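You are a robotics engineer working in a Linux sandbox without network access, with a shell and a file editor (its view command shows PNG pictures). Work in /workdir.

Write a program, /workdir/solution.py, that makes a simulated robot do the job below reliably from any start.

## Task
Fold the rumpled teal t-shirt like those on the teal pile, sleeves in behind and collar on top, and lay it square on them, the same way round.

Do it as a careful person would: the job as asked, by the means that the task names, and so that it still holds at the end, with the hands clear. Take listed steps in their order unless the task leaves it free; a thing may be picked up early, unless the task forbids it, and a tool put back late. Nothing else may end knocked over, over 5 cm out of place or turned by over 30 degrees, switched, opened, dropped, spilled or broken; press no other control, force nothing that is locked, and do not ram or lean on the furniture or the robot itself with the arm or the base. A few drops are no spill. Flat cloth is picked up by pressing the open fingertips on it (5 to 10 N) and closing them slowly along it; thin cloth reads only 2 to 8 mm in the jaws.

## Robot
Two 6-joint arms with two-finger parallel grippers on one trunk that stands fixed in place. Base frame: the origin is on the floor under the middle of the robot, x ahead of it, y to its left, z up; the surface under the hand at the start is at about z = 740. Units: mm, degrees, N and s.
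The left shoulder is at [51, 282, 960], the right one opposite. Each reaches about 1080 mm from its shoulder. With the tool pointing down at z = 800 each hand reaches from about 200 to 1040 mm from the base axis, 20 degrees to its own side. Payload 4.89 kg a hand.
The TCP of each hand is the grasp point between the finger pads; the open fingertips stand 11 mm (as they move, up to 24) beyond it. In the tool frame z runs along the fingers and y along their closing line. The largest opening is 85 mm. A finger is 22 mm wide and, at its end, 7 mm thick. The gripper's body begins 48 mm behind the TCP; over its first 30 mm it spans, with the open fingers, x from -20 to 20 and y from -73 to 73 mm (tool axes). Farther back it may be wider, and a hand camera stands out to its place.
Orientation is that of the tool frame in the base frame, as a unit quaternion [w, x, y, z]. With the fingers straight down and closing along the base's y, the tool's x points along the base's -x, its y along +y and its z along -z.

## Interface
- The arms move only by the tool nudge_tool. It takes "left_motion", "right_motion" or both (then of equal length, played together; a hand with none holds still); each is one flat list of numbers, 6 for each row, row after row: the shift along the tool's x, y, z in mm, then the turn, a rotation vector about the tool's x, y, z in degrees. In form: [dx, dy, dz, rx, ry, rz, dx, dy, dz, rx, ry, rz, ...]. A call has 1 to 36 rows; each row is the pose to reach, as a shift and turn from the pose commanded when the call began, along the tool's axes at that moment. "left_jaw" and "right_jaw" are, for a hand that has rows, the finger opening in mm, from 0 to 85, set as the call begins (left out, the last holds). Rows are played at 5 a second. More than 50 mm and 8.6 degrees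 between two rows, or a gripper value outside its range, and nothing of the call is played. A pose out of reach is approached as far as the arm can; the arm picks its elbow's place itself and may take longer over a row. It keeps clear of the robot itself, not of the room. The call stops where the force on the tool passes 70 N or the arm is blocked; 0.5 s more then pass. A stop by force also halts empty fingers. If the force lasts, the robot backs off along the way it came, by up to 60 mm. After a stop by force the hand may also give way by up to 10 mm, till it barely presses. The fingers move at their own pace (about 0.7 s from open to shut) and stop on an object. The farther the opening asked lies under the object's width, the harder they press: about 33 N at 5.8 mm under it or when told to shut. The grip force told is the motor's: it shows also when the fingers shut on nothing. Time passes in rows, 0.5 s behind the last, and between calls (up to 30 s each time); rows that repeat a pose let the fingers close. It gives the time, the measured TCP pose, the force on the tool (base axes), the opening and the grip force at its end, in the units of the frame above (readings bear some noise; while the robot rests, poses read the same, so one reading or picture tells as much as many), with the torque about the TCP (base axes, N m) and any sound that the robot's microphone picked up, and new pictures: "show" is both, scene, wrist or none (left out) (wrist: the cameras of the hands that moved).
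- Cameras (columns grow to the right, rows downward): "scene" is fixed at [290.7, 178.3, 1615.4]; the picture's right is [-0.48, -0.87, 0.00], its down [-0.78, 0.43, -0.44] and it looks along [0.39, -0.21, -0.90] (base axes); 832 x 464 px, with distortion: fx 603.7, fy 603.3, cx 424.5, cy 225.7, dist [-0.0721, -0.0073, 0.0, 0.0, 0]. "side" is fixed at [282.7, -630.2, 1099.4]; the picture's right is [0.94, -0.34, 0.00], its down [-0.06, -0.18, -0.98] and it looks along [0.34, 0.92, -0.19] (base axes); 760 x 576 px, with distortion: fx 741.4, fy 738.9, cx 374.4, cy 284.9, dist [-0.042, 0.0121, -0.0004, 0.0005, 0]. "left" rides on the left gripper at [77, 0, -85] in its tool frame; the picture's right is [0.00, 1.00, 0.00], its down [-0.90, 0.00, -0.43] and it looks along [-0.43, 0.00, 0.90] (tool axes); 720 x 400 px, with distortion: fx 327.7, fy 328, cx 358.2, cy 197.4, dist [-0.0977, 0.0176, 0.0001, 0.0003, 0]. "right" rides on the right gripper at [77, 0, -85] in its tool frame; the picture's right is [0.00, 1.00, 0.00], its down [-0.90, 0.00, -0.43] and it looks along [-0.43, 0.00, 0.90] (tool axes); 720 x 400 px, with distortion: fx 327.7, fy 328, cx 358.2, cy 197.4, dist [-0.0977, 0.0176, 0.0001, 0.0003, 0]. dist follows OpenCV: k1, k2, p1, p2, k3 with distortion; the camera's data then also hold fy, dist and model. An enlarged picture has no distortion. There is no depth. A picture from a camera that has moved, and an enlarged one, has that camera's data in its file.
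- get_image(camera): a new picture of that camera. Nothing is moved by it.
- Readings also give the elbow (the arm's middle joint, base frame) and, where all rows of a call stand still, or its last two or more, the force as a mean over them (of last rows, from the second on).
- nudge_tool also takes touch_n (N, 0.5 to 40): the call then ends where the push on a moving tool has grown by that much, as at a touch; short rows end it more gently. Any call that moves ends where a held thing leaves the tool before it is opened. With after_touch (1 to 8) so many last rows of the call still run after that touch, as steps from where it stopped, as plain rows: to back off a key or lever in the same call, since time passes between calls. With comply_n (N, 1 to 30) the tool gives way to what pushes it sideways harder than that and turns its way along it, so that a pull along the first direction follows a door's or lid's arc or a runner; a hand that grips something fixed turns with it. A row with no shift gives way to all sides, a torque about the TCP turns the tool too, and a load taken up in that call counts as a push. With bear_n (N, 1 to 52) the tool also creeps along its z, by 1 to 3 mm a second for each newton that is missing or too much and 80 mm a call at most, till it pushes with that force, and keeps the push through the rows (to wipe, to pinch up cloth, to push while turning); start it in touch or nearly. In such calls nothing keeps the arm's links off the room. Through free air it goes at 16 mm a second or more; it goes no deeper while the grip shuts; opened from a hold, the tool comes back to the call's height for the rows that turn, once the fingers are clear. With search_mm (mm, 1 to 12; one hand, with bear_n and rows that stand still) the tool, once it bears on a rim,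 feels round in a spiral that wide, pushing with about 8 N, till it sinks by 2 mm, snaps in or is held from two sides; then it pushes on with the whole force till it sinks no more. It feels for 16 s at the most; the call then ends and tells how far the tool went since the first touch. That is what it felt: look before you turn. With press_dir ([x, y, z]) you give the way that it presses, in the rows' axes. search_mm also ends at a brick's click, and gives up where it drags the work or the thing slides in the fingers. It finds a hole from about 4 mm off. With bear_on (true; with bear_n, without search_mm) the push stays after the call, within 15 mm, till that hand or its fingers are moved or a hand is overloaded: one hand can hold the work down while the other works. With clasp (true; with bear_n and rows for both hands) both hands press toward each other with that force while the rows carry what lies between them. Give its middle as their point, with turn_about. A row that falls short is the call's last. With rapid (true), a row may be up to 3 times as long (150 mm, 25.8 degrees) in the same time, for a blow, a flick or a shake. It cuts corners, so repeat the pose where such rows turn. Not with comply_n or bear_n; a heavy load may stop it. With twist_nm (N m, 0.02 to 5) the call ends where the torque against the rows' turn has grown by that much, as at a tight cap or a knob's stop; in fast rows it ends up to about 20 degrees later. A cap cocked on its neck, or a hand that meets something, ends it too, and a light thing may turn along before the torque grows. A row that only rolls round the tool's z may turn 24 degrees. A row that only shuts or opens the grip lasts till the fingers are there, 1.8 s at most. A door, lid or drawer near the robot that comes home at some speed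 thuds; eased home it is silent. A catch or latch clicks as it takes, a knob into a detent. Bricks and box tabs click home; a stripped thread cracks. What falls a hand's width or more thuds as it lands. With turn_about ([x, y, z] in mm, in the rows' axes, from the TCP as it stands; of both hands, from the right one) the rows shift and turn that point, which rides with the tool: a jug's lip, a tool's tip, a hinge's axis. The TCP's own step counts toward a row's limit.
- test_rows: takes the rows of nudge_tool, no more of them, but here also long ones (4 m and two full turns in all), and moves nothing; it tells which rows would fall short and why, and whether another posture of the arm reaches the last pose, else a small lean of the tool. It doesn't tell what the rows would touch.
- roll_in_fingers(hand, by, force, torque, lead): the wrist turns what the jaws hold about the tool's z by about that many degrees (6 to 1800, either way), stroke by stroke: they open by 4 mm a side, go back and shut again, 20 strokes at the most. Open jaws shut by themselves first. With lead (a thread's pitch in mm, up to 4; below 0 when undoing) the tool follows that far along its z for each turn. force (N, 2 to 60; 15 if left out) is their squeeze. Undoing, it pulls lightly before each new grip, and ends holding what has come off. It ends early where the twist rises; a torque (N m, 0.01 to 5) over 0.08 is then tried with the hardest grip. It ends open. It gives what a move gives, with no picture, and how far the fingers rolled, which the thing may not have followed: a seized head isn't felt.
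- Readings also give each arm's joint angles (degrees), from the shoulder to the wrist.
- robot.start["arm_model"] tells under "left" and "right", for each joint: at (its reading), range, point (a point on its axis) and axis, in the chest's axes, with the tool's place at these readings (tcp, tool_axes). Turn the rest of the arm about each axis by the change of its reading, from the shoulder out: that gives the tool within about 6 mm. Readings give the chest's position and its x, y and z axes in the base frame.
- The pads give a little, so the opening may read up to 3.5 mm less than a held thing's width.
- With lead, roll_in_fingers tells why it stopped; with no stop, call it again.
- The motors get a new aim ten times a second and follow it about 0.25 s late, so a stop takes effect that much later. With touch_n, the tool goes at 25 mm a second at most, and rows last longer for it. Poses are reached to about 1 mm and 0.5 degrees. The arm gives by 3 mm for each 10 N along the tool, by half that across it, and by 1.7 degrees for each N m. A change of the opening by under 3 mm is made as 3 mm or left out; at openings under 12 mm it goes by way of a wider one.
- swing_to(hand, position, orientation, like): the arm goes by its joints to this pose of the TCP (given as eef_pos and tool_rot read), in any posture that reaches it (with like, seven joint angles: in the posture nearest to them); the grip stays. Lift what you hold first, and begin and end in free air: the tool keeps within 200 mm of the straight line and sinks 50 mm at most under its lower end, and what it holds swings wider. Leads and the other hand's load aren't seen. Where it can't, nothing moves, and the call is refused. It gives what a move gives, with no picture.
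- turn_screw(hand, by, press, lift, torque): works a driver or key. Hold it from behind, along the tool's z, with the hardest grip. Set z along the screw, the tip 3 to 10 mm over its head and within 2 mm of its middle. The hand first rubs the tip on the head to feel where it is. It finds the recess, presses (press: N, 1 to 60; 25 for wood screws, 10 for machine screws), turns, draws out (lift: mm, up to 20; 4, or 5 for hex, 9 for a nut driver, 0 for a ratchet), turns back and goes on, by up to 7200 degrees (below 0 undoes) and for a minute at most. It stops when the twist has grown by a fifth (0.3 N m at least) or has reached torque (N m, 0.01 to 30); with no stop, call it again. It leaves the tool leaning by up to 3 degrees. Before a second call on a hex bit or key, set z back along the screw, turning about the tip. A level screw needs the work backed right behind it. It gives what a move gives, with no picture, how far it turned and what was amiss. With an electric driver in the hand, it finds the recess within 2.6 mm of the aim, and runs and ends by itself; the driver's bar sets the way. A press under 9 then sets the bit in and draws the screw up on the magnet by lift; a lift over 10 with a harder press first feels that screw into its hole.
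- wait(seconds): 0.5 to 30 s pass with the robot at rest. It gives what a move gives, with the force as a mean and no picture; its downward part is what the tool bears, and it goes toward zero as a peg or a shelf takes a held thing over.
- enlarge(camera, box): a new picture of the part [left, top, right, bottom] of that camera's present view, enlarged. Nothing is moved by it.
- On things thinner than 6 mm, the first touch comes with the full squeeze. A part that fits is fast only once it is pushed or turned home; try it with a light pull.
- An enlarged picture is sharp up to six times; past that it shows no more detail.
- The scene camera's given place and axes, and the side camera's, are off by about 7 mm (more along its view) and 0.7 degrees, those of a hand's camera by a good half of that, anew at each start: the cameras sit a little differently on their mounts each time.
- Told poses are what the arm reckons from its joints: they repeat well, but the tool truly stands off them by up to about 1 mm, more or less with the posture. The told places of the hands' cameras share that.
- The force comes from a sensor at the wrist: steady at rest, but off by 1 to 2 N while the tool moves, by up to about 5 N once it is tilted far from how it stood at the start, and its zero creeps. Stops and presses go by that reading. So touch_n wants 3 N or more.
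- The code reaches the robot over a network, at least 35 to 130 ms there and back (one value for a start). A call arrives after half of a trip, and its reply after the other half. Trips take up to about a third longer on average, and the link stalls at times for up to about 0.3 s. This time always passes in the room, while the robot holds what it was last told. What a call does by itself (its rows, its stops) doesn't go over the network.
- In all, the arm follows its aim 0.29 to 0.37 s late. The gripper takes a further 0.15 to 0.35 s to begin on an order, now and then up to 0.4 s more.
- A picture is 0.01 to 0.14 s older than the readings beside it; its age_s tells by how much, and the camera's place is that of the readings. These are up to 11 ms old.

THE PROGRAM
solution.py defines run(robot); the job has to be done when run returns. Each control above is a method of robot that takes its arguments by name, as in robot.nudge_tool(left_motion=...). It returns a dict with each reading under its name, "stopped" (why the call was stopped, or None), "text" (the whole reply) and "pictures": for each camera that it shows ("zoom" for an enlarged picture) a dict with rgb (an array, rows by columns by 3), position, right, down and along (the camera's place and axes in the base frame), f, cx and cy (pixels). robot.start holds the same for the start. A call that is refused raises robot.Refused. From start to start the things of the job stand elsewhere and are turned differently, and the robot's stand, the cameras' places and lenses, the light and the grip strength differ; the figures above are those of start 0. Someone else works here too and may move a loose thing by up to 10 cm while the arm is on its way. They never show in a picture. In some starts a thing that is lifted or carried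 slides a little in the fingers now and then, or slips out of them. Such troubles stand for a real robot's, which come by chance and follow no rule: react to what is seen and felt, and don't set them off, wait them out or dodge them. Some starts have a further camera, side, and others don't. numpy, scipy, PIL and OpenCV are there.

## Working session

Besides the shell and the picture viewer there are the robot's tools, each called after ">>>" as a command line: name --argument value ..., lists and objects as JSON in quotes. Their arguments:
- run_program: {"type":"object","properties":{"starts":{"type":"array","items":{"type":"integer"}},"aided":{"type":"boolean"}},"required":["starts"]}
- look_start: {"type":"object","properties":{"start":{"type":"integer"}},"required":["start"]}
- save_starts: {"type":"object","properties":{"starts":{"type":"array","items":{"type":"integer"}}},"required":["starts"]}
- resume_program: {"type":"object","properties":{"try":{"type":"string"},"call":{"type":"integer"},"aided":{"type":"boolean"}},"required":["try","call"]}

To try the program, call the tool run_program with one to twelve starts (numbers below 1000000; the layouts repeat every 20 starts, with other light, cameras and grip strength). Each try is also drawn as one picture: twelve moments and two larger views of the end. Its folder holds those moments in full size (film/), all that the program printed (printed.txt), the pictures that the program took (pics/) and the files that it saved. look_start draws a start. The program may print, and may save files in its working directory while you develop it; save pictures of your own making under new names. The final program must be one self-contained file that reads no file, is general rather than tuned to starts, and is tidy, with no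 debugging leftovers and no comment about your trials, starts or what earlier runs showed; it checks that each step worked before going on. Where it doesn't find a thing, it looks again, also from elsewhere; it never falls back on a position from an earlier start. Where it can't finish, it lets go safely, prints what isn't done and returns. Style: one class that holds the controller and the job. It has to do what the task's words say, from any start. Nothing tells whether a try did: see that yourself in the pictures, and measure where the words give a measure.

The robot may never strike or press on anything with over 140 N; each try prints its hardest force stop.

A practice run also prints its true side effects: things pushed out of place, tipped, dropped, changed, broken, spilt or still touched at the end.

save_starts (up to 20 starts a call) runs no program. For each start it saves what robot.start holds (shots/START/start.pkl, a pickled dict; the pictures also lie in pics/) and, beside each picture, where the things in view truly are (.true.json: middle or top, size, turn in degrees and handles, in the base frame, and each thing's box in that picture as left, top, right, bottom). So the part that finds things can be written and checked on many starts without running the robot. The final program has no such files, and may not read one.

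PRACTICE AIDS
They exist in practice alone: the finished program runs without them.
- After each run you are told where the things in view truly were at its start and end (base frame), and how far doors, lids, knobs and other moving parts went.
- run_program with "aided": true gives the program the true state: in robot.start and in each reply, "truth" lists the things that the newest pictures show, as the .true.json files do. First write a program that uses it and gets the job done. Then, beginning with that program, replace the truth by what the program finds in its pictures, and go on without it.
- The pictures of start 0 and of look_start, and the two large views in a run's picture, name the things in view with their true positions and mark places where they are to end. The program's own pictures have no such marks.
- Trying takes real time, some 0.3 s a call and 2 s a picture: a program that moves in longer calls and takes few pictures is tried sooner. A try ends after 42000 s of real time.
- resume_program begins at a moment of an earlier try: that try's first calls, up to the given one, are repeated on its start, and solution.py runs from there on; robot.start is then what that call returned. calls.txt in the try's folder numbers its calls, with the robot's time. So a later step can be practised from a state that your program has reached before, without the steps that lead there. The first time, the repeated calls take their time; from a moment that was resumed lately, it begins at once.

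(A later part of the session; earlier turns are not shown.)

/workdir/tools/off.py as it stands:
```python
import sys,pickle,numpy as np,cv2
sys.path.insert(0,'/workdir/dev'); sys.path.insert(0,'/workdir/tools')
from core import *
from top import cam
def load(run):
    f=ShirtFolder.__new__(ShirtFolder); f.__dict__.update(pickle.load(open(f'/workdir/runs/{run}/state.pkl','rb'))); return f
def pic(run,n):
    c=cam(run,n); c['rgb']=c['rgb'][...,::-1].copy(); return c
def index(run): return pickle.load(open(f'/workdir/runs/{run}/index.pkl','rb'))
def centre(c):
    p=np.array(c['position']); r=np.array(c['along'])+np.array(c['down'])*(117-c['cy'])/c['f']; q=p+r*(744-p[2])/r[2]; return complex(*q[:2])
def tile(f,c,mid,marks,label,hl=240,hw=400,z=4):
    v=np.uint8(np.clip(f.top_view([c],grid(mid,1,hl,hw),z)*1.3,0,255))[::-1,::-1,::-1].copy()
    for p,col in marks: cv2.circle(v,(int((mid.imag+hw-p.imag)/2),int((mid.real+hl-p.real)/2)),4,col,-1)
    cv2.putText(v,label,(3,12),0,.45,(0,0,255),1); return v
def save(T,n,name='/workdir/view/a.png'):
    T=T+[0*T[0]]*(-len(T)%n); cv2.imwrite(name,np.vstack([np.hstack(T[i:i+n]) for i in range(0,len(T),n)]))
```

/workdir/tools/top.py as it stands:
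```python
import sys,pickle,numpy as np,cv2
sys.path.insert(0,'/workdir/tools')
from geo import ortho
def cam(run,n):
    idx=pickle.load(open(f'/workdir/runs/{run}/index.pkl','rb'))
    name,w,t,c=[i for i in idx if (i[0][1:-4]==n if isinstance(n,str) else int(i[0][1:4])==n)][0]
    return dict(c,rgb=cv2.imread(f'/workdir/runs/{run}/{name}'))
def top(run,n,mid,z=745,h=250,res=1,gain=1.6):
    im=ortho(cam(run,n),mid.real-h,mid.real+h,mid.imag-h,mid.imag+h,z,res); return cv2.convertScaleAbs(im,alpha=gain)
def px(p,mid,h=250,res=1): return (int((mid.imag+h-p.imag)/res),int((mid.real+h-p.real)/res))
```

```bash
cd /workdir; cat dev/wrap.py; cat dev/batch5.py; cat /tmp/m3.py; cat /tmp/ed.py; ls runs
```

```text
"""Logging wrapper for practice runs."""
import os,re,time,pickle,traceback,inspect,numpy as np
import core
from core import *
class TimeUp(Exception): pass
def R(x): return np.round(x).astype(int).tolist() if not np.iscomplexobj(x) else complex(np.round(x))
class Spy:
    def __init__(s,r,limit):
        s.r=r; s.start=r.start; s.Refused=r.Refused; s.calls=[]; s.t0=time.time(); s.f=open('log.txt','a'); s.t=r.start['t']; s.limit=limit; s.truth=None; s.n=0; s.np=0; s.index=[]
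    def log(s,*a): print('[%d|%.0f|%.1f]'%(s.n,time.time()-s.t0,s.t),*a,file=s.f,flush=True)
    def where(s):
        return '/'.join(f.function for f in reversed(inspect.stack(0)) if f.filename.endswith('core.py') and f.function not in('send','do_job','spread','move'))
    def call(s,n,k,extra=False):
        if time.time()-s.t0>s.limit and not extra: raise TimeUp
        o=getattr(s.r,n)(**k); s.n+=1; s.t=o.get('t',s.t); w=s.where()
        if not extra: s.calls.append((n,k,o))
        if 'left_eef_pos' in o:
            s.log(w,' '.join('%s%s F%s w%.1f'%(h[0].upper(),R(o[h+'_eef_pos']),R(o[h+'_contact_force']),o[h+'_grip_width']) for h in HANDS),o['stopped'] or '', *['| '+l[:160] for l in o.get('text','').split('\n') if re.search('short|reach|block|clear',l)])
        for c,p in (o.get('pictures') or {}).items():
            s.np+=1; name='v%03d_%s.jpg'%(s.n,c); cv2.imwrite(name,p['rgb'][...,::-1],[1,92]); s.index.append((name,w,s.t,{a:b for a,b in p.items() if a!='rgb'}))
        for t in o.get('truth') or []:
            if t['name']=='teal t-shirt':
                if not s.truth or t.get('own_corners')!=s.truth.get('own_corners'): s.log('   TRUTH',{a:b for a,b in t.items() if a not in('box','name')})
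                s.truth=t
        return o
    def __getattr__(s,n): return lambda **k:s.call(n,k)
    def snap(s,*cams):
        for c in cams:
            if c in s.start['pictures']: s.call('get_image',dict(camera=c),True)
    def dump(s): pickle.dump((s.start,s.calls),open('calls.pkl','wb')); pickle.dump(s.index,open('index.pkl','wb'))
class Logged(ShirtFolder):
    V={}; story=[]
    def log(s,*a): s.robot.log('  ',*a)
    def tell(s,x): s.story.append(x); s.log('STORY',x)
    def holding(s): return any(0.3<s.reading[h+'_grip_width']<20 for h in HANDS)
    def move(s,*st,**k):
        if s.V.get('split') and k.get('speed')==250 and len(st)>4:
            n=len(st)//3
            for part in (st[:n],st[n:2*n],st[2*n:]): super().move(*part,**dict(k,ramp=0.2)); s.robot.snap('side','scene')
            return {}
        o=super().move(*st,**k)
        if s.holding() and k.get('speed')in(250,350,380,400) or k.get('speed')==90: s.robot.snap('side','scene')
        return o
    def plan(s,*a):
        o,h=super().plan(*a); s.log('plan',R(o),R(np.angle(h,deg=True))); return o,h
    def find_corner(s,*a):
        t,i=super().find_corner(*a); s.log('corner',R(t),R(np.angle(i,deg=True))); return t,i
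    def see_end(s,*a):
        p,t=super().see_end(*a); s.log('end',R(t),'expected',R(a[1])); return p,t
    def pull_taut(s,*a):
        o=super().pull_taut(*a); s.log('TAUT',round(o),s.holders()); s.story.append('T%d'%o); s.robot.snap('side','scene'); return o
    def take_heap(s): s.tell('heap'); return super().take_heap()
    def take_tail(s): s.tell('tail'); return super().take_tail()
    def take_from_pile(s): s.tell('frompile'); return super().take_from_pile()
    def fold_in_half(s,*a):
        s.tell('half'); o=super().fold_in_half(*a); s.robot.snap('side','scene'); return o
    def fold_onto_pile(s,m,h,l):
        s.log('half fold at',R(m),R(np.angle(h,deg=True)),'length',round(l),'pile',round(s.pile_length),'short',s.shortfall(s.side_grips(l))); s.tell('L%d'%l); s.tell('pile')
        super().fold_onto_pile(m,h,l); s.robot.snap('side','scene')
    def pinch(s,g,opening=OPENING,level=0):
        super().pinch(g,opening,level)
        if opening>70: s.tell('w%.1f/%.1f'%tuple(s.reading[h+'_grip_width'] for h in HANDS))
    def slide_pile(s,d): s.tell('slide%d'%d); super().slide_pile(d)
    def see_pile(s,*a,**k):
        o=super().see_pile(*a,**k); s.log('pile seen',R(o[0]),round(np.angle(o[1],deg=True),1),round(float(o[2]),2)); return o
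    def lies_face_down(s,c):
        o=super().lies_face_down(c); s.tell('down' if o else 'up'); return o
    def note(s,t):
        super().note(t); s.log('TROUBLE',t); x='!'+str(t)[:28]
        if s.story.count(x)<2: s.story.append(x)
        s.robot.snap('side','scene')
    def find_hem(s,*a):
        o=ShirtFolder.find_hem(*a); s.log('hem',o and {h:R(p) for h,p in o.items()})
        if o: s.story.append('hem')
        return o
    def shoulder_grip(s,pts,side):
        if side<0: s.log('top edge',[round(pts.real[abs(pts.imag-a)<3].max(initial=-999)) for a in range(-320,321,40)])
        o=super().shoulder_grip(pts,side); s.log('grip',R(o)); return o
    def match_print(s,*a,**k):
        t=s.last_match=super().match_print(*a,**k); s.log('match',R(t[0]),round(np.angle(t[1],deg=True),1),round(float(t[2]),2)); return t
    def inspect(s):
        o=super().inspect(); p,h,sc=s.last_match; off=(p+COLLAR*h-s.pile)/s.pile_heading-s.pile_length/2
        s.log('OFFSET',R(off),round(np.angle(h/s.pile_heading,deg=True),1),round(float(sc),2),o); s.tell('off%s/%.0f/%.2f'%(R(off),np.angle(h/s.pile_heading,deg=True),sc)); return o
    def survey(s):
        super().survey(); s.log('survey',round(s.table,1),round(s.pile_top,1),R(s.pile),round(np.angle(s.pile_heading,deg=True),1),round(s.pile_length),round(s.pile_width),R(s.pile_print),np.round(s.eye_error,1))
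    def let_go(s):
        s.log('LET GO')
        if time.time()-s.robot.t0>s.V.get('last_start',1e9): raise TimeUp
        super().let_go()
def drive(robot,cls,limit,job=lambda f:f.do_job()):
    spy=Spy(robot,limit); f=cls(spy)
    try: job(f)
    except TimeUp: print('time up',round(spy.t))
    except Exception: spy.log(traceback.format_exc()); print(traceback.format_exc()[-200:])
    try: spy.snap('scene','side')
    finally:
        spy.dump(); pickle.dump({k:v for k,v in f.__dict__.items() if k not in('robot',)},open('state.pkl','wb')); print(*f.story[:40],'end',round(spy.t),round(time.time()-spy.t0))
def start_number():
    m=re.search(r'start(\d+)',os.getcwd()); return int(m.group(1)) if m else 0
from wrap import *
VAR={0:dict(),1:dict(),2:dict(hold=20),3:dict(),5:dict(hold=20),6:dict(hold=20),7:dict(left=1),8:dict(),10:dict(),13:dict(hold=20),14:dict(),17:dict(hold=20)}
class F(Logged):
    def side_grips(s,length):
        g=super().side_grips(length); g[s.eye]+=s.V.get('hold',0); return g
    def close_views(s):
        h=s.pile_heading
        try:
            for along in (110,-110): s.look(s.pile+along*h,h,380)
        except RuntimeError as t: s.log(t)
    def inspect(s):
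        o=super().inspect(); s.close_views(); s.tell('t%d'%s.reading['t'])
        if o: s.tell('faults:'+','.join(x.split()[1] for x in o))
        return o or ['again']
    def note(s,t):
        super().note(t)
        if t=='again': s.setbacks-=1
    def do_job(s):
        s.setbacks=s.V.get('left',0); super().do_job()
def run(robot):
    F.V=dict(VAR.get(start_number()%20,VAR[0]))
    drive(robot,F,10000)
import sys,os; sys.path.insert(0,'/workdir/dev'); os.makedirs('/tmp/mk',exist_ok=True); os.chdir('/tmp/mk')
import importlib,mockrun,wrap; B=importlib.import_module(sys.argv[1])
from mock import Mock
class Sp(wrap.Spy):
    def __getattr__(s,n): return getattr(s.r,n) if n in('P','E','draw','d','stage') else super().__getattr__(n)
    def __setattr__(s,n,v): setattr(s.r,n,v) if n in('stage','taut','on') else object.__setattr__(s,n,v)
    def snap(s,*c): pass
class G(mockrun.F,B.F):
    def note(s,t): B.F.note(s,t)
for k in map(int,sys.argv[2:]):
    m=Mock(k); G.V=B.VAR[k]; f=G(Sp(m,1e9)); f.story=[]; f.times=[]; f.plans=[]; f.flip=bool(G.V.get('left')); f.lat=0; f.n=0; m.stage='survey'
    f.do_job(); print(k,*f.story,round(m.d['t']),{' '.join(a):b for a,b in m.warn.items() if b[0]>5 and a[0]!='survey'})
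class Ed:
    def __init__(s,p): s.p=p; s.s=open(p).read()
    def rep(s,a,b,n=1):
        assert s.s.count(a)>=1,a
        if n: assert s.s.count(a)==n,(a,s.s.count(a))
        s.s=s.s.replace(a,b)
    def between(s,a,b,new):
        i=s.s.index(a); j=s.s.index(b,i) if b else len(s.s)
        s.s=s.s[:i]+new+s.s[j:]
    def save(s): open(s.p,'w').write(s.s)
002_start4
003_start4
004_start0
004_start18
004_start19
004_start20
004_start25
004_start27
004_start28
004_start29
004_start5
004_start7
004_start8
004_start9
005_start0
006_start5
007_start40
007_start41
007_start42
007_start43
007_start46
007_start50
007_start52
007_start54
008_start0
008_start10
008_start16
008_start17
008_start18
008_start19
008_start2
008_start4
008_start5
008_start7
008_start8
008_start9
009_start60
009_start61
009_start62
009_start63
009_start65
009_start66
009_start67
009_start68
009_start70
009_start73
009_start74
009_start77
010_start80
010_start81
010_start82
010_start84
010_start85
010_start86
010_start87
010_start88
010_start90
010_start93
010_start94
010_start97
011_start100
011_start101
011_start102
011_start103
011_start105
011_start106
011_start107
011_start108
011_start110
011_start113
011_start114
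011_start117
```

```bash
cd /workdir; cat tools/ends.py; cat tools/halves.py; cat tools/folds.py; cat tools/vs.py; cat tools/lg.py; cat dev/mockrun.py
```

```text
"""ends.py batch : top views of the pile at each inspection"""
import sys,glob,re
sys.path.insert(0,'/workdir/tools')
from off import *
def inspections(run):
    pile=None; out=[]
    for l in open(f'/workdir/runs/{run}/log.txt'):
        m=re.match(r'\[(\d+)\|(\d+)\|([\d.]+)\]\s*(.*)',l)
        if not m: continue
        w=m[4].split()
        if w[:2]==['pile','seen']: pile=(complex(w[2].strip('()')),turn(float(w[3])))
        if w[0]=='OFFSET': out.append((int(m[1]),pile,m[4]))
    return out
if __name__=='__main__':
  T=[]
  for d in sorted(glob.glob(f'/workdir/runs/{sys.argv[1]}_*')):
    run=d.split('/')[-1]; f=load(run)
    for n,(P,E),t in inspections(run):
        c=pic(run,n); c['rgb']=c['rgb'][:FINGER_ROW]; e=f.eye_error*f.away; c['position']=np.array(c['position'])-[e.real,e.imag,0]
        v=f.top_view([c],grid(P,E,260,220),f.pile_top+8)
        v=np.uint8(np.clip(v*1.5,0,255))[::-1,::-1,::-1].copy(); v=cv2.resize(v,None,fx=1.9,fy=1.9,interpolation=cv2.INTER_CUBIC)
        k=.95; cv2.rectangle(v,(int((220-143)*k),int((260-186)*k)),(int((220+143)*k),int((260+186)*k)),(0,0,255),1)
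        cv2.putText(v,run+' '+t[7:30],(3,14),0,.5,(0,0,255),1); T.append(v)
  save(T,4)
"""halves.py kind runs : top views in the lettering's frame (kind: top or half)"""
import sys,glob,re
sys.path.insert(0,'/workdir/tools')
from off import *
def C(s): return complex(s.strip('()'))
T=[]; kind=sys.argv[1]
for d in sorted(sum((glob.glob('/workdir/runs/'+a) for a in sys.argv[2:]),[])):
    run=d.split('/')[-1]; f=load(run); truth=None
    for l in open(d+'/log.txt'):
        m=re.match(r'\[(\d+)\|(\d+)\|([\d.]+)\]\s*(.*)',l)
        if not m: continue
        t=m[4]; w=t.split()
        if w[0]=='TRUTH': truth=eval(t[t.index('{'):])
        elif w[0]=='match': frame=(C(w[1]),turn(float(w[2])))
        elif w[0]=='fit': frame=(C(w[2]),turn(float(w[3])))
        elif t.startswith('half fold' if kind=='half' else 'top edge'):
            c=pic(run,int(m[1])); c['position']=np.array(c['position']); c['rgb']=c['rgb'][:FINGER_ROW]
            e=f.eye_error*unit(complex(*(-np.array(c['down']))[:2])); c['position']-=[e.real,e.imag,0]
            v=f.top_view([c],grid(frame[0]+50*frame[1],frame[1],230,320),4); v=np.uint8(np.clip(v*1.5,0,255))[::-1,::-1,::-1].copy(); k=.72; v=cv2.resize(v,None,fx=2*k,fy=2*k,interpolation=cv2.INTER_CUBIC)
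            P=lambda z:(int((320-z.imag)*k),int((280-z.real)*k))
            cv2.rectangle(v,P(255+143j),P(-105-143j),(0,0,255),1)
            if kind=='half':
                L=float(w[6]); mid=228-L/2
                for g in (min(596-1.5*L,L/2-45),28-L/2): cv2.circle(v,P(mid+g-138j),4,(255,0,255),-1)
            if truth:
                for q,col in zip(truth['own_corners'],((255,0,0),(255,0,0),(0,255,255),(0,255,255))): cv2.circle(v,P((complex(*q[:2])-frame[0])/frame[1]),3,col,-1)
            cv2.putText(v,run+' '+m[1],(3,14),0,.5,(0,0,255),1); T.append(v)
save(T,4)
"""folds.py runs : truth in the lettering's frame at the top lay, after the half fold, at the end (pile frame)"""
import sys,re,glob,numpy as np
def C(s): return complex(s.strip('()'))
def R(z): return '(%d,%d)'%(round(z.real),round(z.imag))
for d in sorted(sum((glob.glob('/workdir/runs/'+a) for a in sys.argv[1:]),[])):
    print('==',d[14:],'side' if glob.glob(d+'/*side.jpg') else ''); T=None; frame=None; plan=None; g=[]; after=False
    def show(tag,fr,z=False):
        if T: print('  ',tag,'hem',*[R((complex(*c[:2])-fr[0])/fr[1])+(' z%d'%c[2] if z else '') for c in T['own_corners'][:2]],'sl',*[R((complex(*c[:2])-fr[0])/fr[1])+(' z%d'%c[2] if z else '') for c in T['own_corners'][2:]],'neck',R((complex(*T['neck'][:2])-fr[0])/fr[1]),round(T['neck'][2]),'mid',R((complex(*T['centre'][:2])-fr[0])/fr[1]),round(T['centre'][2]),T.get('size') if z else '')
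    for l in open(d+'/log.txt'):
        m=re.match(r'\[(\d+)\|(\d+)\|([\d.]+)\]\s*(.*)',l)
        if not m: continue
        t=m[4]; w=t.split()
        if w[0]=='TRUTH': T=eval(t[t.index('{'):])
        elif w[0]=='plan': plan=(C(w[1]),np.exp(1j*np.radians(float(w[2]))))
        elif w[0]=='match': frame=(C(w[1]),np.exp(1j*np.radians(float(w[2])))); sc=w[3]
        elif w[:2]==['pile','seen']: pile=(C(w[2]),np.exp(1j*np.radians(float(w[3]))))
        elif t.startswith('top edge'):
            print(' ',m[1],'top',sc,t[9:].replace(' ','').replace('-999','_')); show('top',frame); g=[]
        elif w[0]=='grip': g.append(w[1])
        elif t.startswith('half fold'):
            print(' ',m[1],'grips',*g,'half: lettering at',R((frame[0]-plan[0])/plan[1]),round(np.angle(frame[1]/plan[1],deg=True)),sc,*w[4:]); show('half',frame)
        elif w[0]=='OFFSET': show(m[1]+' end',pile,True)
"""vs.py run first last cams cols w : sheet of logged pictures"""
import sys,pickle,os
sys.path.insert(0,'/workdir/tools')
from sheet import sheet
def pick(run,a,b,cams):
    idx=pickle.load(open(f'/workdir/runs/{run}/index.pkl','rb'))
    return [(f'/workdir/runs/{run}/{n}',f'{run[4:]} {n[1:-4]} {w[:24]}') for n,w,t,c in idx if a<=int(n[1:4])<=b and n[5:-4] in cams]
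if __name__=='__main__':
    run,a,b,cams,cols,w=sys.argv[1:7]; L=pick(run,int(a),int(b),cams.split(','))
    sheet([f for f,_ in L],sys.argv[7] if len(sys.argv)>7 else '/workdir/view/a.png',int(cols),int(w),[l for _,l in L]); print(len(L))
import sys,re
run=sys.argv[1]; a,b=int(sys.argv[2]),int(sys.argv[3]); 
for l in open(f'/workdir/runs/{run}/log.txt'):
    m=re.match(r'\[(\d+)\|(\d+)\|([\d.]+)\](.*)',l)
    if not m: print(l.rstrip()[:200]); continue
    if not a<=int(m[1])<=b: continue
    t=m[4]
    if 'TRUTH' in t:
        if len(sys.argv)>4:
            d=eval(t[t.index('{'):]); print(m[1],'   T',[[round(v) for v in c] for c in d['own_corners']],[round(v) for v in d['neck']],d.get('lies_open'))
        continue
    t=re.sub(r'take_\w+|fold_in_half|fold_onto_pile',lambda k:k[0].split('_')[-1],t).replace(', ',',').replace('','')
    print(m[1],m[3],t.strip()[:230])
import sys,traceback,numpy as np
sys.path.insert(0,'/workdir/dev')
import core
from core import *
from mock import Mock,SHIRT
class F(ShirtFolder):
    k=0; again=0
    def stage(s,n): s.robot.stage=n; s.times.append((n,round(s.robot.d['t'])))
    def note(s,t):
        print('  trouble',s.robot.stage,t); s.n+=1; assert s.n<3
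    def take_heap(s): s.stage('heap'); return super().take_heap()
    def take_tail(s): s.stage('tail'); s.k=0; return super().take_tail()
    def take_from_pile(s): s.stage('frompile'); s.robot.on=None; return super().take_from_pile()
    def lay_out(s):
        s.k+=1; s.stage('lay%d'%s.k); s.robot.taut=(780,700,480)[min(s.k,3)-1]; return super().lay_out()
    def plan(s,*a):
        o,h=super().plan(*a); m=s.robot; s.plans.append((m.stage,complex(np.round((o-m.P)/m.E)),round(np.angle(h/m.E,deg=True))))
        if m.stage=='tail': m.draw([o+h*np.array([-490,-410-60j,-100-50j,-100+50j,-410+60j])])
        if m.stage=='lay1':
            l=s.lat*SIDE[s.holders()[0]]; m.draw([o+h*np.array([90+1j*l,280+1j*l+130j,280+230j,400+230j,400-230j,280-230j,280+1j*l-130j])])
        if m.stage=='lay2': m.draw([o+h*np.array([30+246j,30-246j,400-240j,400+240j])])
        if m.stage=='half':
            L=s.pile_length; hem=o+h*(L/2+18-685)
            P=SHIRT.copy(); P=np.where(P.real<667-L,667-L+1j*P.imag,P); m.taut=370
            m.draw([hem+h*P],(hem+h*439,h)); R=s.room(hem+h*P); s.plans.append(('room',int(R.min()),int(s.off_pile(hem+h*np.linspace(P,np.roll(P,1),9)+s.slide_needed()*s.away).min())))
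        return o,h
    def lay(s,o,h,way,span):
        m=s.robot
        if m.stage.startswith('lay3'):
            end=np.mean([s.stop_of(x)[0] for x in HANDS]); e=h*np.sign(way[0][0]-way[-1][0]); hem=end-e*685
            P=SHIRT.copy(); P=np.where(P.real<240,240+1j*P.imag,P); rev=(e/h).real>0
            m.draw([hem+e*P],None if s.flip and not rev else (hem+e*439,e))
            if rev: s.stage('lay3r')
        super().lay(o,h,way,span)
    def fold_in_half(s,*a): s.stage('half'); return super().fold_in_half(*a)
    def slide_pile(s,d): s.stage('slide'); s.plans.append(('slide',round(d))); super().slide_pile(d); s.stage('after')
    def fold_onto_pile(s,*a):
        s.stage('pile'); super().fold_onto_pile(*a); s.robot.on=53; s.robot.draw([]); s.stage('end')
    def inspect(s):
        o=super().inspect()
        if s.again: s.again=0; return o+['again']
        return o
def go(k,flip=False,lat=0,again=0):
    m=Mock(k); f=F(m); f.times=[]; f.plans=[]; f.flip=flip; f.lat=lat; f.n=0; f.setbacks=1-int(flip); f.again=again
    try: f.stage('survey'); f.do_job()
    except Exception: print(traceback.format_exc()[-400:])
    print(k,m.P,round(m.d['t']),round(m.slid),*['%s %s %s'%(p+('',))[:3] for p in f.plans if p[0] not in('lay2','lay3','len')]); print('   warn',*['%s %s'%(' '.join(a),str(b).replace(' ','')) for a,b in m.warn.items() if b[0]>5 and a[0]!='survey'],flush=True)
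    return m,f
if __name__=='__main__':
    for k in map(int,sys.argv[1:]): m,f=go(k,False,170); go(k,True,-170)
    print(f.times)
```

```bash
cd /workdir; python3 tools/ends.py 011 2>&1 | tail -30
```

```text
(no output)
```

View /workdir/view/a.png

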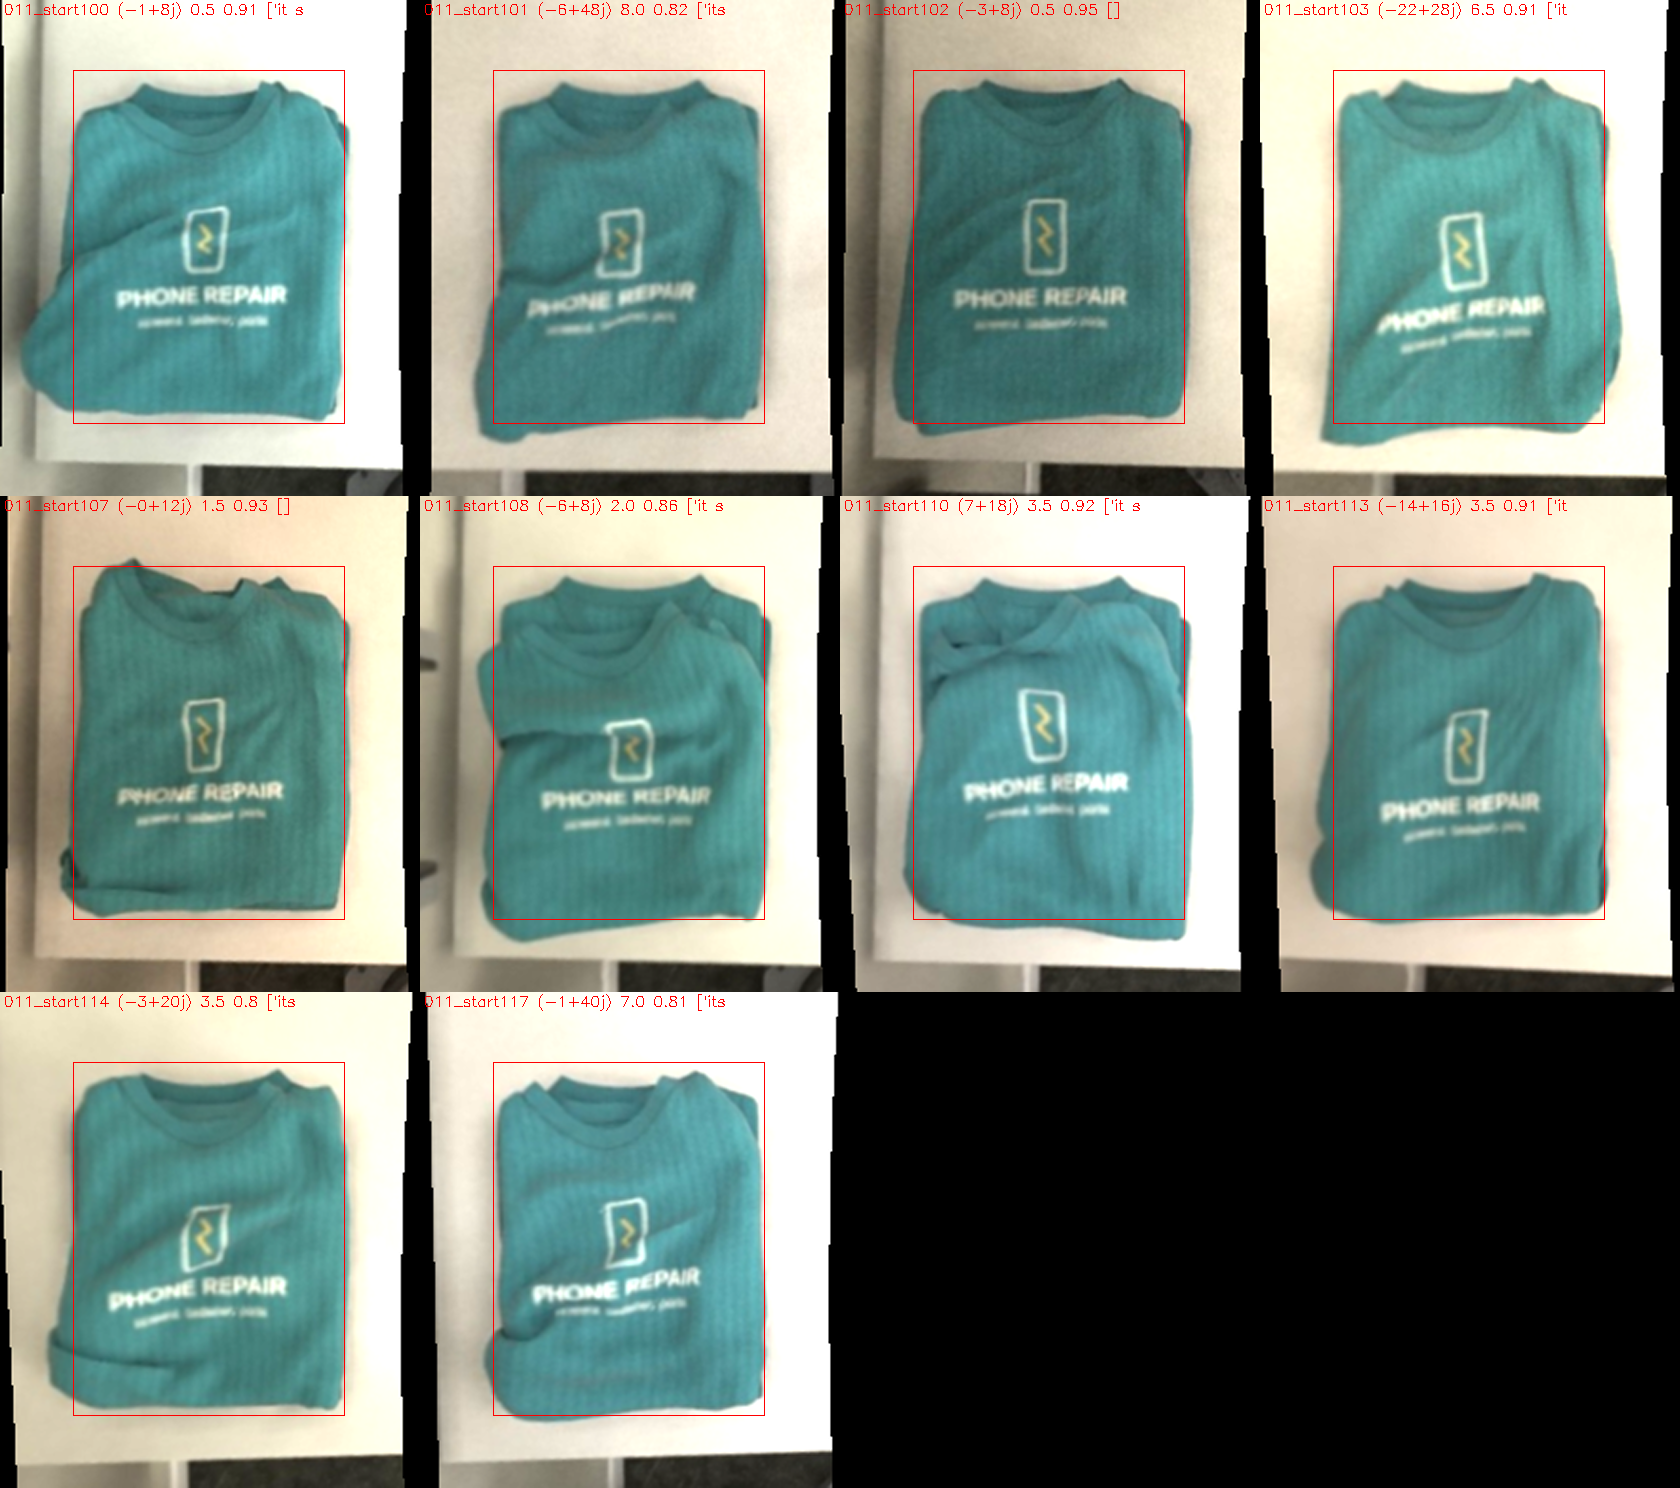

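```bash
cd /workdir; ls runs/011_start102 | grep -v '^v' ; cat tools/off.py; python3 tools/folds.py '011_*' | grep -E '==|end|half'
```

```text
calls.pkl
calls.txt
film
film.png
index.pkl
log.txt
pics
printed.txt
solution.py
state.pkl
import sys,pickle,numpy as np,cv2
sys.path.insert(0,'/workdir/dev'); sys.path.insert(0,'/workdir/tools')
from core import *
from top import cam
def load(run):
    f=ShirtFolder.__new__(ShirtFolder); f.__dict__.update(pickle.load(open(f'/workdir/runs/{run}/state.pkl','rb'))); return f
def pic(run,n):
    c=cam(run,n); c['rgb']=c['rgb'][...,::-1].copy(); return c
def index(run): return pickle.load(open(f'/workdir/runs/{run}/index.pkl','rb'))
def centre(c):
    p=np.array(c['position']); r=np.array(c['along'])+np.array(c['down'])*(117-c['cy'])/c['f']; q=p+r*(744-p[2])/r[2]; return complex(*q[:2])
def tile(f,c,mid,marks,label,hl=240,hw=400,z=4):
    v=np.uint8(np.clip(f.top_view([c],grid(mid,1,hl,hw),z)*1.3,0,255))[::-1,::-1,::-1].copy()
    for p,col in marks: cv2.circle(v,(int((mid.imag+hw-p.imag)/2),int((mid.real+hl-p.real)/2)),4,col,-1)
    cv2.putText(v,label,(3,12),0,.45,(0,0,255),1); return v
def save(T,n,name='/workdir/view/a.png'):
    T=T+[0*T[0]]*(-len(T)%n); cv2.imwrite(name,np.vstack([np.hstack(T[i:i+n]) for i in range(0,len(T),n)]))
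== 011_start100 side
  100 grips (161-192j) (172+120j) half: lettering at (-34,-9) 0 0.94 147 length 352 pile 358 short 0
   half hem (155,175) (95,-221) sl (48,-251) (-25,208) neck (200,0) 742 mid (32,-27) 752 
   114 end hem (97,67) z781 (100,-32) z793 sl (61,41) z794 (-54,-16) z780 neck (136,4) 781 mid (-22,5) 793 None
== 011_start101 side
  104 grips (172-184j) (179+152j) half: lettering at (-36,4) -1 0.97 95 length 364 pile 360 short 25
   half hem (77,180) (132,-202) sl (36,-259) (8,231) neck (198,-3) 742 mid (26,-6) 753 
   118 end hem (40,6) z783 (86,-74) z796 sl (26,42) z789 (-40,-67) z786 neck (123,1) 782 mid (-33,-4) 796 None
== 011_start102 side
  98 grips (154-188j) (150+176j) half: lettering at (-30,0) -1 0.98 96 length 358 pile 358 short 0
   half hem (124,251) (152,-206) sl (68,-302) (46,260) neck (204,-4) 742 mid (30,-1) 750 
   112 end hem (51,-7) z785 (98,-71) z799 sl (30,29) z795 (5,-59) z788 neck (148,0) 781 mid (-23,-3) 794 None
== 011_start103 side
  108 grips (163-192j) (167+180j) half: lettering at (-44,-27) 4 0.98 100 length 354 pile 366 short 20
   half hem (112,118) (97,-228) sl (46,-211) (64,251) neck (218,-2) 742 mid (41,2) 750 
   122 end hem (68,3) z792 (50,-55) z792 sl (16,16) z797 (-18,-79) z780 neck (143,16) 781 mid (-34,-7) 794 None
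== 011_start105 side
== 011_start106 side
== 011_start107 side
  146 grips (185-172j) half: lettering at (-58,6) -2 0.98 75 length 352 pile 356 short 0
   half hem (62,162) (150,-167) sl (29,-203) (43,157) neck (243,9) 742 mid (44,7) 750 
   160 end hem (35,-25) z784 (93,-107) z795 sl (-6,-59) z802 (8,-81) z780 neck (164,10) 782 mid (-13,-6) 794 None
== 011_start108 side
  101 grips (167-192j) (151+192j) half: lettering at (-24,12) 2 0.97 148 length 370 pile 360 short 0
   half hem (96,229) (99,-222) sl (42,-241) (59,204) neck (207,-11) 742 mid (25,-5) 749 
   115 end hem (27,-13) z786 (83,-64) z806 sl (24,25) z796 (25,-56) z784 neck (119,12) 781 mid (-30,-4) 797 None
== 011_start110 side
  122 grips (152-192j) (144+188j) half: lettering at (-28,-24) 1 0.95 98 length 374 pile 358 short 15
   half hem (167,141) (-15,-186) sl (44,-187) (55,198) neck (186,22) 742 mid (16,-5) 745 
   136 end hem (60,37) z781 (-54,-34) z807 sl (2,-76) z793 (-36,-71) z781 neck (117,40) 782 mid (-44,-14) 797 None
== 011_start113 side
  106 grips (185-172j) (167+120j) half: lettering at (-48,-12) 2 0.98 98 length 342 pile 356 short 15
   half hem (120,141) (119,-112) sl (26,-202) (2,121) neck (208,-5) 742 mid (40,-12) 752 
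   120 end hem (91,45) z781 (49,-85) z787 sl (-32,-50) z793 (-26,-37) z781 neck (141,1) 781 mid (-27,-5) 795 None
== 011_start114 side
  109 grips (171-192j) (178+144j) half: lettering at (-40,1) 3 0.98 148 length 350 pile 362 short 20
   half hem (96,182) (121,-213) sl (72,-232) (-6,160) neck (213,-6) 740 mid (34,-11) 749 
   123 end hem (64,6) z786 (92,-45) z794 sl (35,43) z791 (-1,-61) z781 neck (141,-3) 781 mid (-22,0) 795 None
== 011_start117 side
  107 grips (184-192j) (152+192j) half: lettering at (-40,-5) -3 0.97 92 length 369 pile 362 short 20
   half hem (70,227) (111,-155) sl (49,-192) (46,192) neck (215,1) 742 mid (28,4) 750 
   121 end hem (26,-17) z785 (53,-110) z785 sl (56,45) z787 (-7,-80) z788 neck (145,14) 781 mid (-29,-7) 796 None
```

```bash
cd /workdir; time python3 dev/mockrun.py 0 2 4 10 17 14 13 6 3 1 16; cat dev/mock.py
```

```text
The shirt lies folded on the pile.
0 (650+386j) 147 0 tail (282-670j) -45 lay1 (-118-446j) 0 half (10-462j) 145 room -10 2
   warn
The shirt lies folded on the pile.
0 (650+386j) 154 0 tail (234-238j) 45 lay1 (-118-446j) 0 half (58-398j) 75 room -16 42
   warn
The shirt lies folded on the pile.
2 (450+386j) 144 0 tail (242-718j) -55 lay1 (-110-446j) 0 half (82-430j) 95 room -20 81
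   warn
The shirt lies folded on the pile.
2 (450+386j) 153 0 tail (322-270j) 45 lay1 (-110-446j) 0 half (130-382j) 75 room -68 26
   warn
The shirt lies folded on the pile.
4 (550+386j) 145 0 tail (270-670j) -45 lay1 (-114-446j) 0 half (62-414j) 115 room -32 44
   warn
The shirt lies folded on the pile.
4 (550+386j) 154 0 tail (238-254j) 45 lay1 (-114-446j) 0 half (94-430j) 55 room 2 37
   warn
The shirt lies folded on the pile.
10 (800+386j) 148 0 tail (228-686j) -45 lay1 (-156-446j) 0 half (-108-446j) 145 room -116 -13
   warn
The shirt lies folded on the pile.
10 (800+386j) 153 0 tail (228-238j) 35 lay1 (-156-446j) 0 half (-76-398j) 75 room -152 42
   warn
The shirt lies folded on the pile.
17 (750+436j) 146 0 tail (262-688j) -45 lay1 (-106-448j) 0 half (-26-352j) 95 room -132 2
   warn
The shirt lies folded on the pile.
17 (750+436j) 152 0 tail (230-224j) 45 lay1 (-106-448j) 0 half (-26-448j) 75 room -102 91
   warn
The shirt lies folded on the pile.
14 (800+436j) 167 -2 tail (228-736j) -45 lay1 (-156-448j) 0 half (-76-384j) 95 room -170 -3 slide -40  slide 38 
   warn
The shirt lies folded on the pile.
14 (800+436j) 172 -2 tail (212-224j) 45 lay1 (-156-448j) 0 half (-76-448j) 75 room -148 52 slide -40  slide 38 
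   warn
The shirt lies folded on the pile.
13 (750+486j) 167 -2 tail (262-722j) -45 lay1 (-122-450j) 0 half (-26-402j) 95 room -120 0 slide -55  slide 53 
   warn
The shirt lies folded on the pile.
13 (750+486j) 173 -2 tail (246-242j) 45 lay1 (-122-450j) 0 half (-26-498j) 75 room -88 87 slide -55  slide 53 
   warn
The shirt lies folded on the pile.
6 (700+536j) 167 -1 tail (248-724j) -45 lay1 (-72-452j) 0 half (8-452j) 95 room -84 25 slide -80  slide 77 
   warn
The shirt lies folded on the pile.
6 (700+536j) 174 -1 tail (248-244j) 45 lay1 (-72-452j) 0 half (8-548j) 75 room -49 113 slide -80  slide 77 
   warn
The shirt lies folded on the pile.
3 (750+586j) 169 -3 tail (230-790j) -45 lay1 (-138-438j) 0 half (-26-502j) 95 room -132 -6 slide -160  slide 157 
   warn
The shirt lies folded on the pile.
3 (750+586j) 175 -3 tail (246-246j) 45 lay1 (-138-438j) 0 half (-26-582j) 75 room -102 66 slide -160  slide 157 
   warn pile right orange (21,129,-542,14,72,-763,12)
The shirt lies folded on the pile.
1 (600+736j) 171 -2 tail (316-700j) -25 lay1 (-116-444j) 0 half (76-572j) 95 room -36 -5 slide -230  slide 228 
   warn pile right stand (17,208,-478,30,228,-711,30)
The shirt lies folded on the pile.
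1 (600+736j) 179 -2 tail (236-252j) 45 lay1 (-116-444j) 0 half (12-588j) 75 room -62 2 slide -230  slide 228 
   warn pile right orange (37,168,-545,12,108,-769,12)
The shirt lies folded on the pile.
16 (700+436j) 146 0 tail (280-672j) -45 lay1 (-104-448j) 0 half (8-352j) 95 room -98 4
   warn
The shirt lies folded on the pile.
16 (700+436j) 152 0 tail (248-240j) 45 lay1 (-104-448j) 0 half (8-448j) 75 room -68 92
   warn
[('survey', 0), ('heap', 27), ('tail', 38), ('lay1', 52), ('lay2', 71), ('lay3', 93), ('half', 105), ('pile', 127), ('end', 141)]
"""Kinematic stand-in with a flat-picture renderer: catches program errors, reach and clearance trouble."""
import sys,pickle,json,numpy as np,cv2
from scipy.spatial.transform import Rotation as Rot
H=('left','right'); BASE={'left':np.array([60.,420,960]),'right':np.array([60.,-420,960])}; SG={'left':-1,'right':1}
PILES={k:(650+386j,1) for k in (0,5,7,8,9,18,19)}
PILES.update({2:(450+386j,1),4:(550+386j,1),10:(800+386j,1),14:(800+436j,1),15:(800+436j,1),16:(700+436j,1),17:(750+436j,1),13:(750+486j,1),6:(700+536j,1),3:(750+586j,1),11:(750+586j,1),1:(600+736j,1),12:(850-250j,np.exp(-.25j*np.pi))})
def links(h,p,R):
    z=R[:,2]; W=p-242*z; d=W-BASE[h]; r=np.hypot(d[0],d[1])
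    psi=np.arctan2(d[1],d[0])-SG[h]*np.arcsin(min(1,134/r)); n=np.array([-np.sin(psi),np.cos(psi),0]); u=np.array([np.cos(psi),np.sin(psi),0])
    a5=np.cross(z,n); a5/=np.linalg.norm(a5); W2=W-100*a5; W1=W2-SG[h]*134*n; v=W1-BASE[h]; D=np.linalg.norm(v)
    al=np.arctan2(v[2],v@u)+np.arccos(np.clip((425**2+D*D-392**2)/(2*425*D),-1,1)); E=BASE[h]+425*(np.cos(al)*u+np.array([0,0,np.sin(al)]))
    i=SG[h]*138*n; cam=p+R@[77,0,-85]
    roll=np.degrees(np.arctan2(a5@R[:,1],-a5@R[:,0]))
    return dict(reach=D,roll=roll,caps=[(BASE[h]+i,E+i,55),(E+i,E,55),(E,W1,45),(W1-SG[h]*15*n,W2,46),(W2,W,46),(W+0*z,p-75*z,45),(p-63*z-45*R[:,1],p-63*z+45*R[:,1],20),(p-100*z,cam,22),(p-48*z,p+15*z,10)])
def pts(L): return np.array([np.r_[a+(b-a)*t,r] for a,b,r in L['caps'] for t in np.linspace(0,1,7)])
TEAL=(55,105,103)
SHIRT=np.array([0+246j,430+240j,400+285j,545+345j,625+238j,685+80j,668+40j]); SHIRT=np.r_[SHIRT,np.conj(SHIRT[::-1])]
class Mock:
    Refused=ValueError; verbose=True
    def __init__(s,k):
        s.k=k; s.start=pickle.load(open(f'/workdir/shots/{k}/start.pkl','rb')); s.d={a:b for a,b in s.start.items() if a!='pictures'}; s.d['t']=0
        s.P,s.E=PILES[k]; s.slid=0; s.on=None; s.scene=s.start['pictures']['scene']; s.drawn=None; s.warn={}; s.stage=''; s.pics=[]
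        T=[t for t in json.load(open(f'/workdir/shots/{k}/pics/000_scene.true.json'))['things'] if t['name']=='teal t-shirt'][0]
        c=complex(*T['centre'][:2]); s.draw([c+np.exp(1j*np.arange(9)*.7)*np.array([130,100,140,110,150,100,140,120,135])],(c+20*s.E,s.E))
        s.cmd={h:s.pose(h) for h in H}
    def px(s,p): q=(np.asarray(p)-s.P)/s.E; return np.stack([(q.imag+1500)/2,(q.real+900)/2],-1)
    def poly(s,p,c): cv2.fillPoly(s.tex,[np.int32(np.round(s.px(p)*16))],c,cv2.LINE_AA,4)
    def rect(s,o,e,a0,a1,b0,b1,c): s.poly(o+e*np.array([a0+1j*b0,a1+1j*b0,a1+1j*b1,a0+1j*b1]),c)
    def stamp(s,o,e):
        W=(205,205,195)
        for b in np.linspace(-86,86,16): s.rect(o,e,-10,10,b-3,b+3,W)
        for b in np.linspace(-66,66,16): s.rect(o,e,-38,-32,b-2,b+2,W)
        s.rect(o,e,25,105,-22,22,W); s.rect(o,e,29,101,-18,18,TEAL); s.rect(o,e,45,85,-3,3,(200,180,60))
    def draw(s,polys,stamp=None):
        s.drawn=(polys,stamp)
        s.tex=np.full((900,1100,3),30,np.uint8); R=lambda *a:s.rect(s.P,s.E,*a)
        R(-250,900,-1290,700,(170,165,155)); R(-190,-30,-1000,-745,(170,140,30)); R(0,110,-1020,-835,(150,60,40)); R(230,420,-1250,-830,(90,90,90))
        for p in polys: s.poly(p,TEAL)
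        if stamp: s.stamp(*stamp)
        s.low=s.tex; s.tex=np.zeros_like(s.low)
        Q=s.P+1j*s.E*s.slid; s.poly(Q+s.E*np.array([-178+141j,154+141j,178+80j,164,178-80j,154-141j,-178-141j]),TEAL); s.stamp(Q-(s.on or 85)*s.E,s.E); s.top=s.tex
    def pose(s,h):
        q=s.d[h+'_tool_rot']; return np.array(s.d[h+'_eef_pos'],float),Rot.from_quat([*q[1:],q[0]]).as_matrix()
    def picture(s,h):
        if h=='scene': c={k:np.array(v) for k,v in s.scene.items() if k in('position','right','down','along','f','fy','cx','cy')}; c['dist']=[0]*5; v,u=np.mgrid[:464,:832]
        else: p,R=s.pose(h); c=dict(position=p+R@[77,0,-85],right=R@[0,1,0],down=R@[-.903,0,-.43],along=R@[-.43,0,.903],f=328.,fy=328.,cx=358.,cy=197.,dist=[0,0,0,0,0]); v,u=np.mgrid[:400,:720]
        ray=((u-c['cx'])/c['f'])[...,None]*c['right']+((v-c['cy'])/c['f'])[...,None]*c['down']+c['along']; out=[]
        for z,tex in ((742,s.low),(777,s.top)):
            t=(z-c['position'][2])/np.minimum(ray[...,2],-1e-3); q=np.float32(s.px(c['position'][0]+t*ray[...,0]+1j*(c['position'][1]+t*ray[...,1])))
            out.append(cv2.remap(tex,q[...,0],q[...,1],cv2.INTER_LINEAR))
        c['rgb']=np.where(out[1][...,1:2]>60,out[1],out[0]); s.pics.append(c); return c
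    def note(s,what,v):
        key=(s.stage,what)
        if round(float(v))>s.warn.get(key,(0,))[0]: s.warn[key]=(round(float(v)),)+tuple(int(x) for h in H for x in s.now[h][0]-[s.P.real,s.P.imag,740]) if s.verbose else (round(float(v)),)
    def check(s,poses):
        Q={}; s.now=poses
        for h in H:
            L=links(h,*poses[h]); Q[h]=q=pts(L)
            if L['reach']>812: s.note(h+' reach',L['reach']-812)
            if L['reach']<200: s.note(h+' near',200-L['reach'])
            if abs(L['roll'])>172: s.note(h+' roll',abs(L['roll']))
            loc=(q[:,0]+1j*q[:,1]-s.P)/s.E
            for nm,v in (('wall',(loc.imag+q[:,3]).max()-234),('backwall',(loc.real+q[:,3]).max()-465),('table',(745-q[:-7,2]+q[:-7,3])[loc.real[:-7]>-280].max(initial=-1)),
                 *[(nm,(q[:,3]+15-np.hypot(np.maximum(abs(loc-c)-r,0),np.maximum(q[:,2]-740-z,0))).max()) for nm,c,r,z in(('orange',80-856j,17,102),('spray',80-986j,22,130),('blower',-981j,28,130))],
                 ('stand',(q[:,3]+15-np.linalg.norm(np.maximum([234-loc.real,loc.imag+840,q[:,2]-1006],0),axis=0)).max())):
                if v>0: s.note(h+' '+nm,v)
        g=(np.linalg.norm(Q['left'][:,None,:3]-Q['right'][None,:,:3],axis=2)-Q['left'][:,None,3]-Q['right'][None,:,3]).min()
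        if g<45:
            D=np.linalg.norm(Q['left'][:,None,:3]-Q['right'][None,:,:3],axis=2)-Q['left'][:,None,3]-Q['right'][None,:,3]; i,j=np.unravel_index(D.argmin(),D.shape); s.note('arms%d-%d'%(i//7,j//7),45-g)
    def nudge_tool(s,**k):
        rows={h:np.reshape(k[h+'_motion'],(-1,6)) for h in H if h+'_motion' in k}; n=len(next(iter(rows.values()))); assert 1<=n<=36 and all(len(r)==n for r in rows.values())
        m=3 if k.get('rapid') else 1; cur=dict(s.cmd); s.d['stopped']=None
        for i in range(n):
            for h,r in rows.items():
                p0,R0=s.cmd[h]; p=p0+R0@r[i,:3]; R=R0@Rot.from_rotvec(r[i,3:],degrees=True).as_matrix()
                if np.linalg.norm(p-cur[h][0])>50*m or np.degrees(Rot.from_matrix(cur[h][1].T@R).magnitude())>8.6*m: s.note('ROW TOO LONG',np.degrees(Rot.from_matrix(cur[h][1].T@R).magnitude()))
                cur[h]=(p,R)
                if k.get('touch_n')==4:
                    q=(complex(*p[:2])-s.P)/s.E; z=803 if abs(q.real)<180 and abs(q.imag)<140 else 764
                    if p[2]<z: p[2]=z; s.d['stopped']='touch'
            s.check(cur)
            for h in rows:
                p=cur[h][0]; q=(complex(*p[:2])-s.P)/s.E-1j*s.slid
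                if s.d[h+'_grip_width']>84 and p[2]<775 and abs(q.real)<100 and s.stage=='slide':
                    if 0<q.imag<165: s.slid-=165-q.imag
                    if -155<q.imag<0: s.slid+=155+q.imag
            if s.d['stopped']: break
        s.cmd=cur; s.d['t']+=n*.2+.65
        for h in rows:
            p,R=cur[h]; q=Rot.from_matrix(R).as_quat(); s.d[h+'_eef_pos']=p.round(1).tolist(); s.d[h+'_tool_rot']=[q[3],*q[:3]]
            s.d[h+'_contact_force']=[0,0,8 if p[2]<(815 if s.stage=='frompile' else 770) else 0]
            if h+'_jaw' in k:
                if k[h+'_jaw']==0: s.d['t']+=1.6/len(rows)
                s.d[h+'_grip_width']=max(k[h+'_jaw'],2)
        line=cur['left'][0]-cur['right'][0]; sp=np.linalg.norm(line)
        if getattr(s,'taut',None) and min(cur[h][0][2] for h in H)>1000:
            T=max(sp-s.taut,0)*.2*line/sp; s.d['left_contact_force']=(-T).tolist(); s.d['right_contact_force']=T.tolist()
        if s.stage=='slide': s.draw(*s.drawn)
        return dict(s.d,pictures={h:s.picture(h) for h in rows} if k.get('show') else {})
    def before_picture(s): pass
    def get_image(s,camera): s.before_picture(); return {'pictures':{camera:s.picture(camera)}}
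real	1m29.434s
user	1m30.706s
sys	0m2.453s
```

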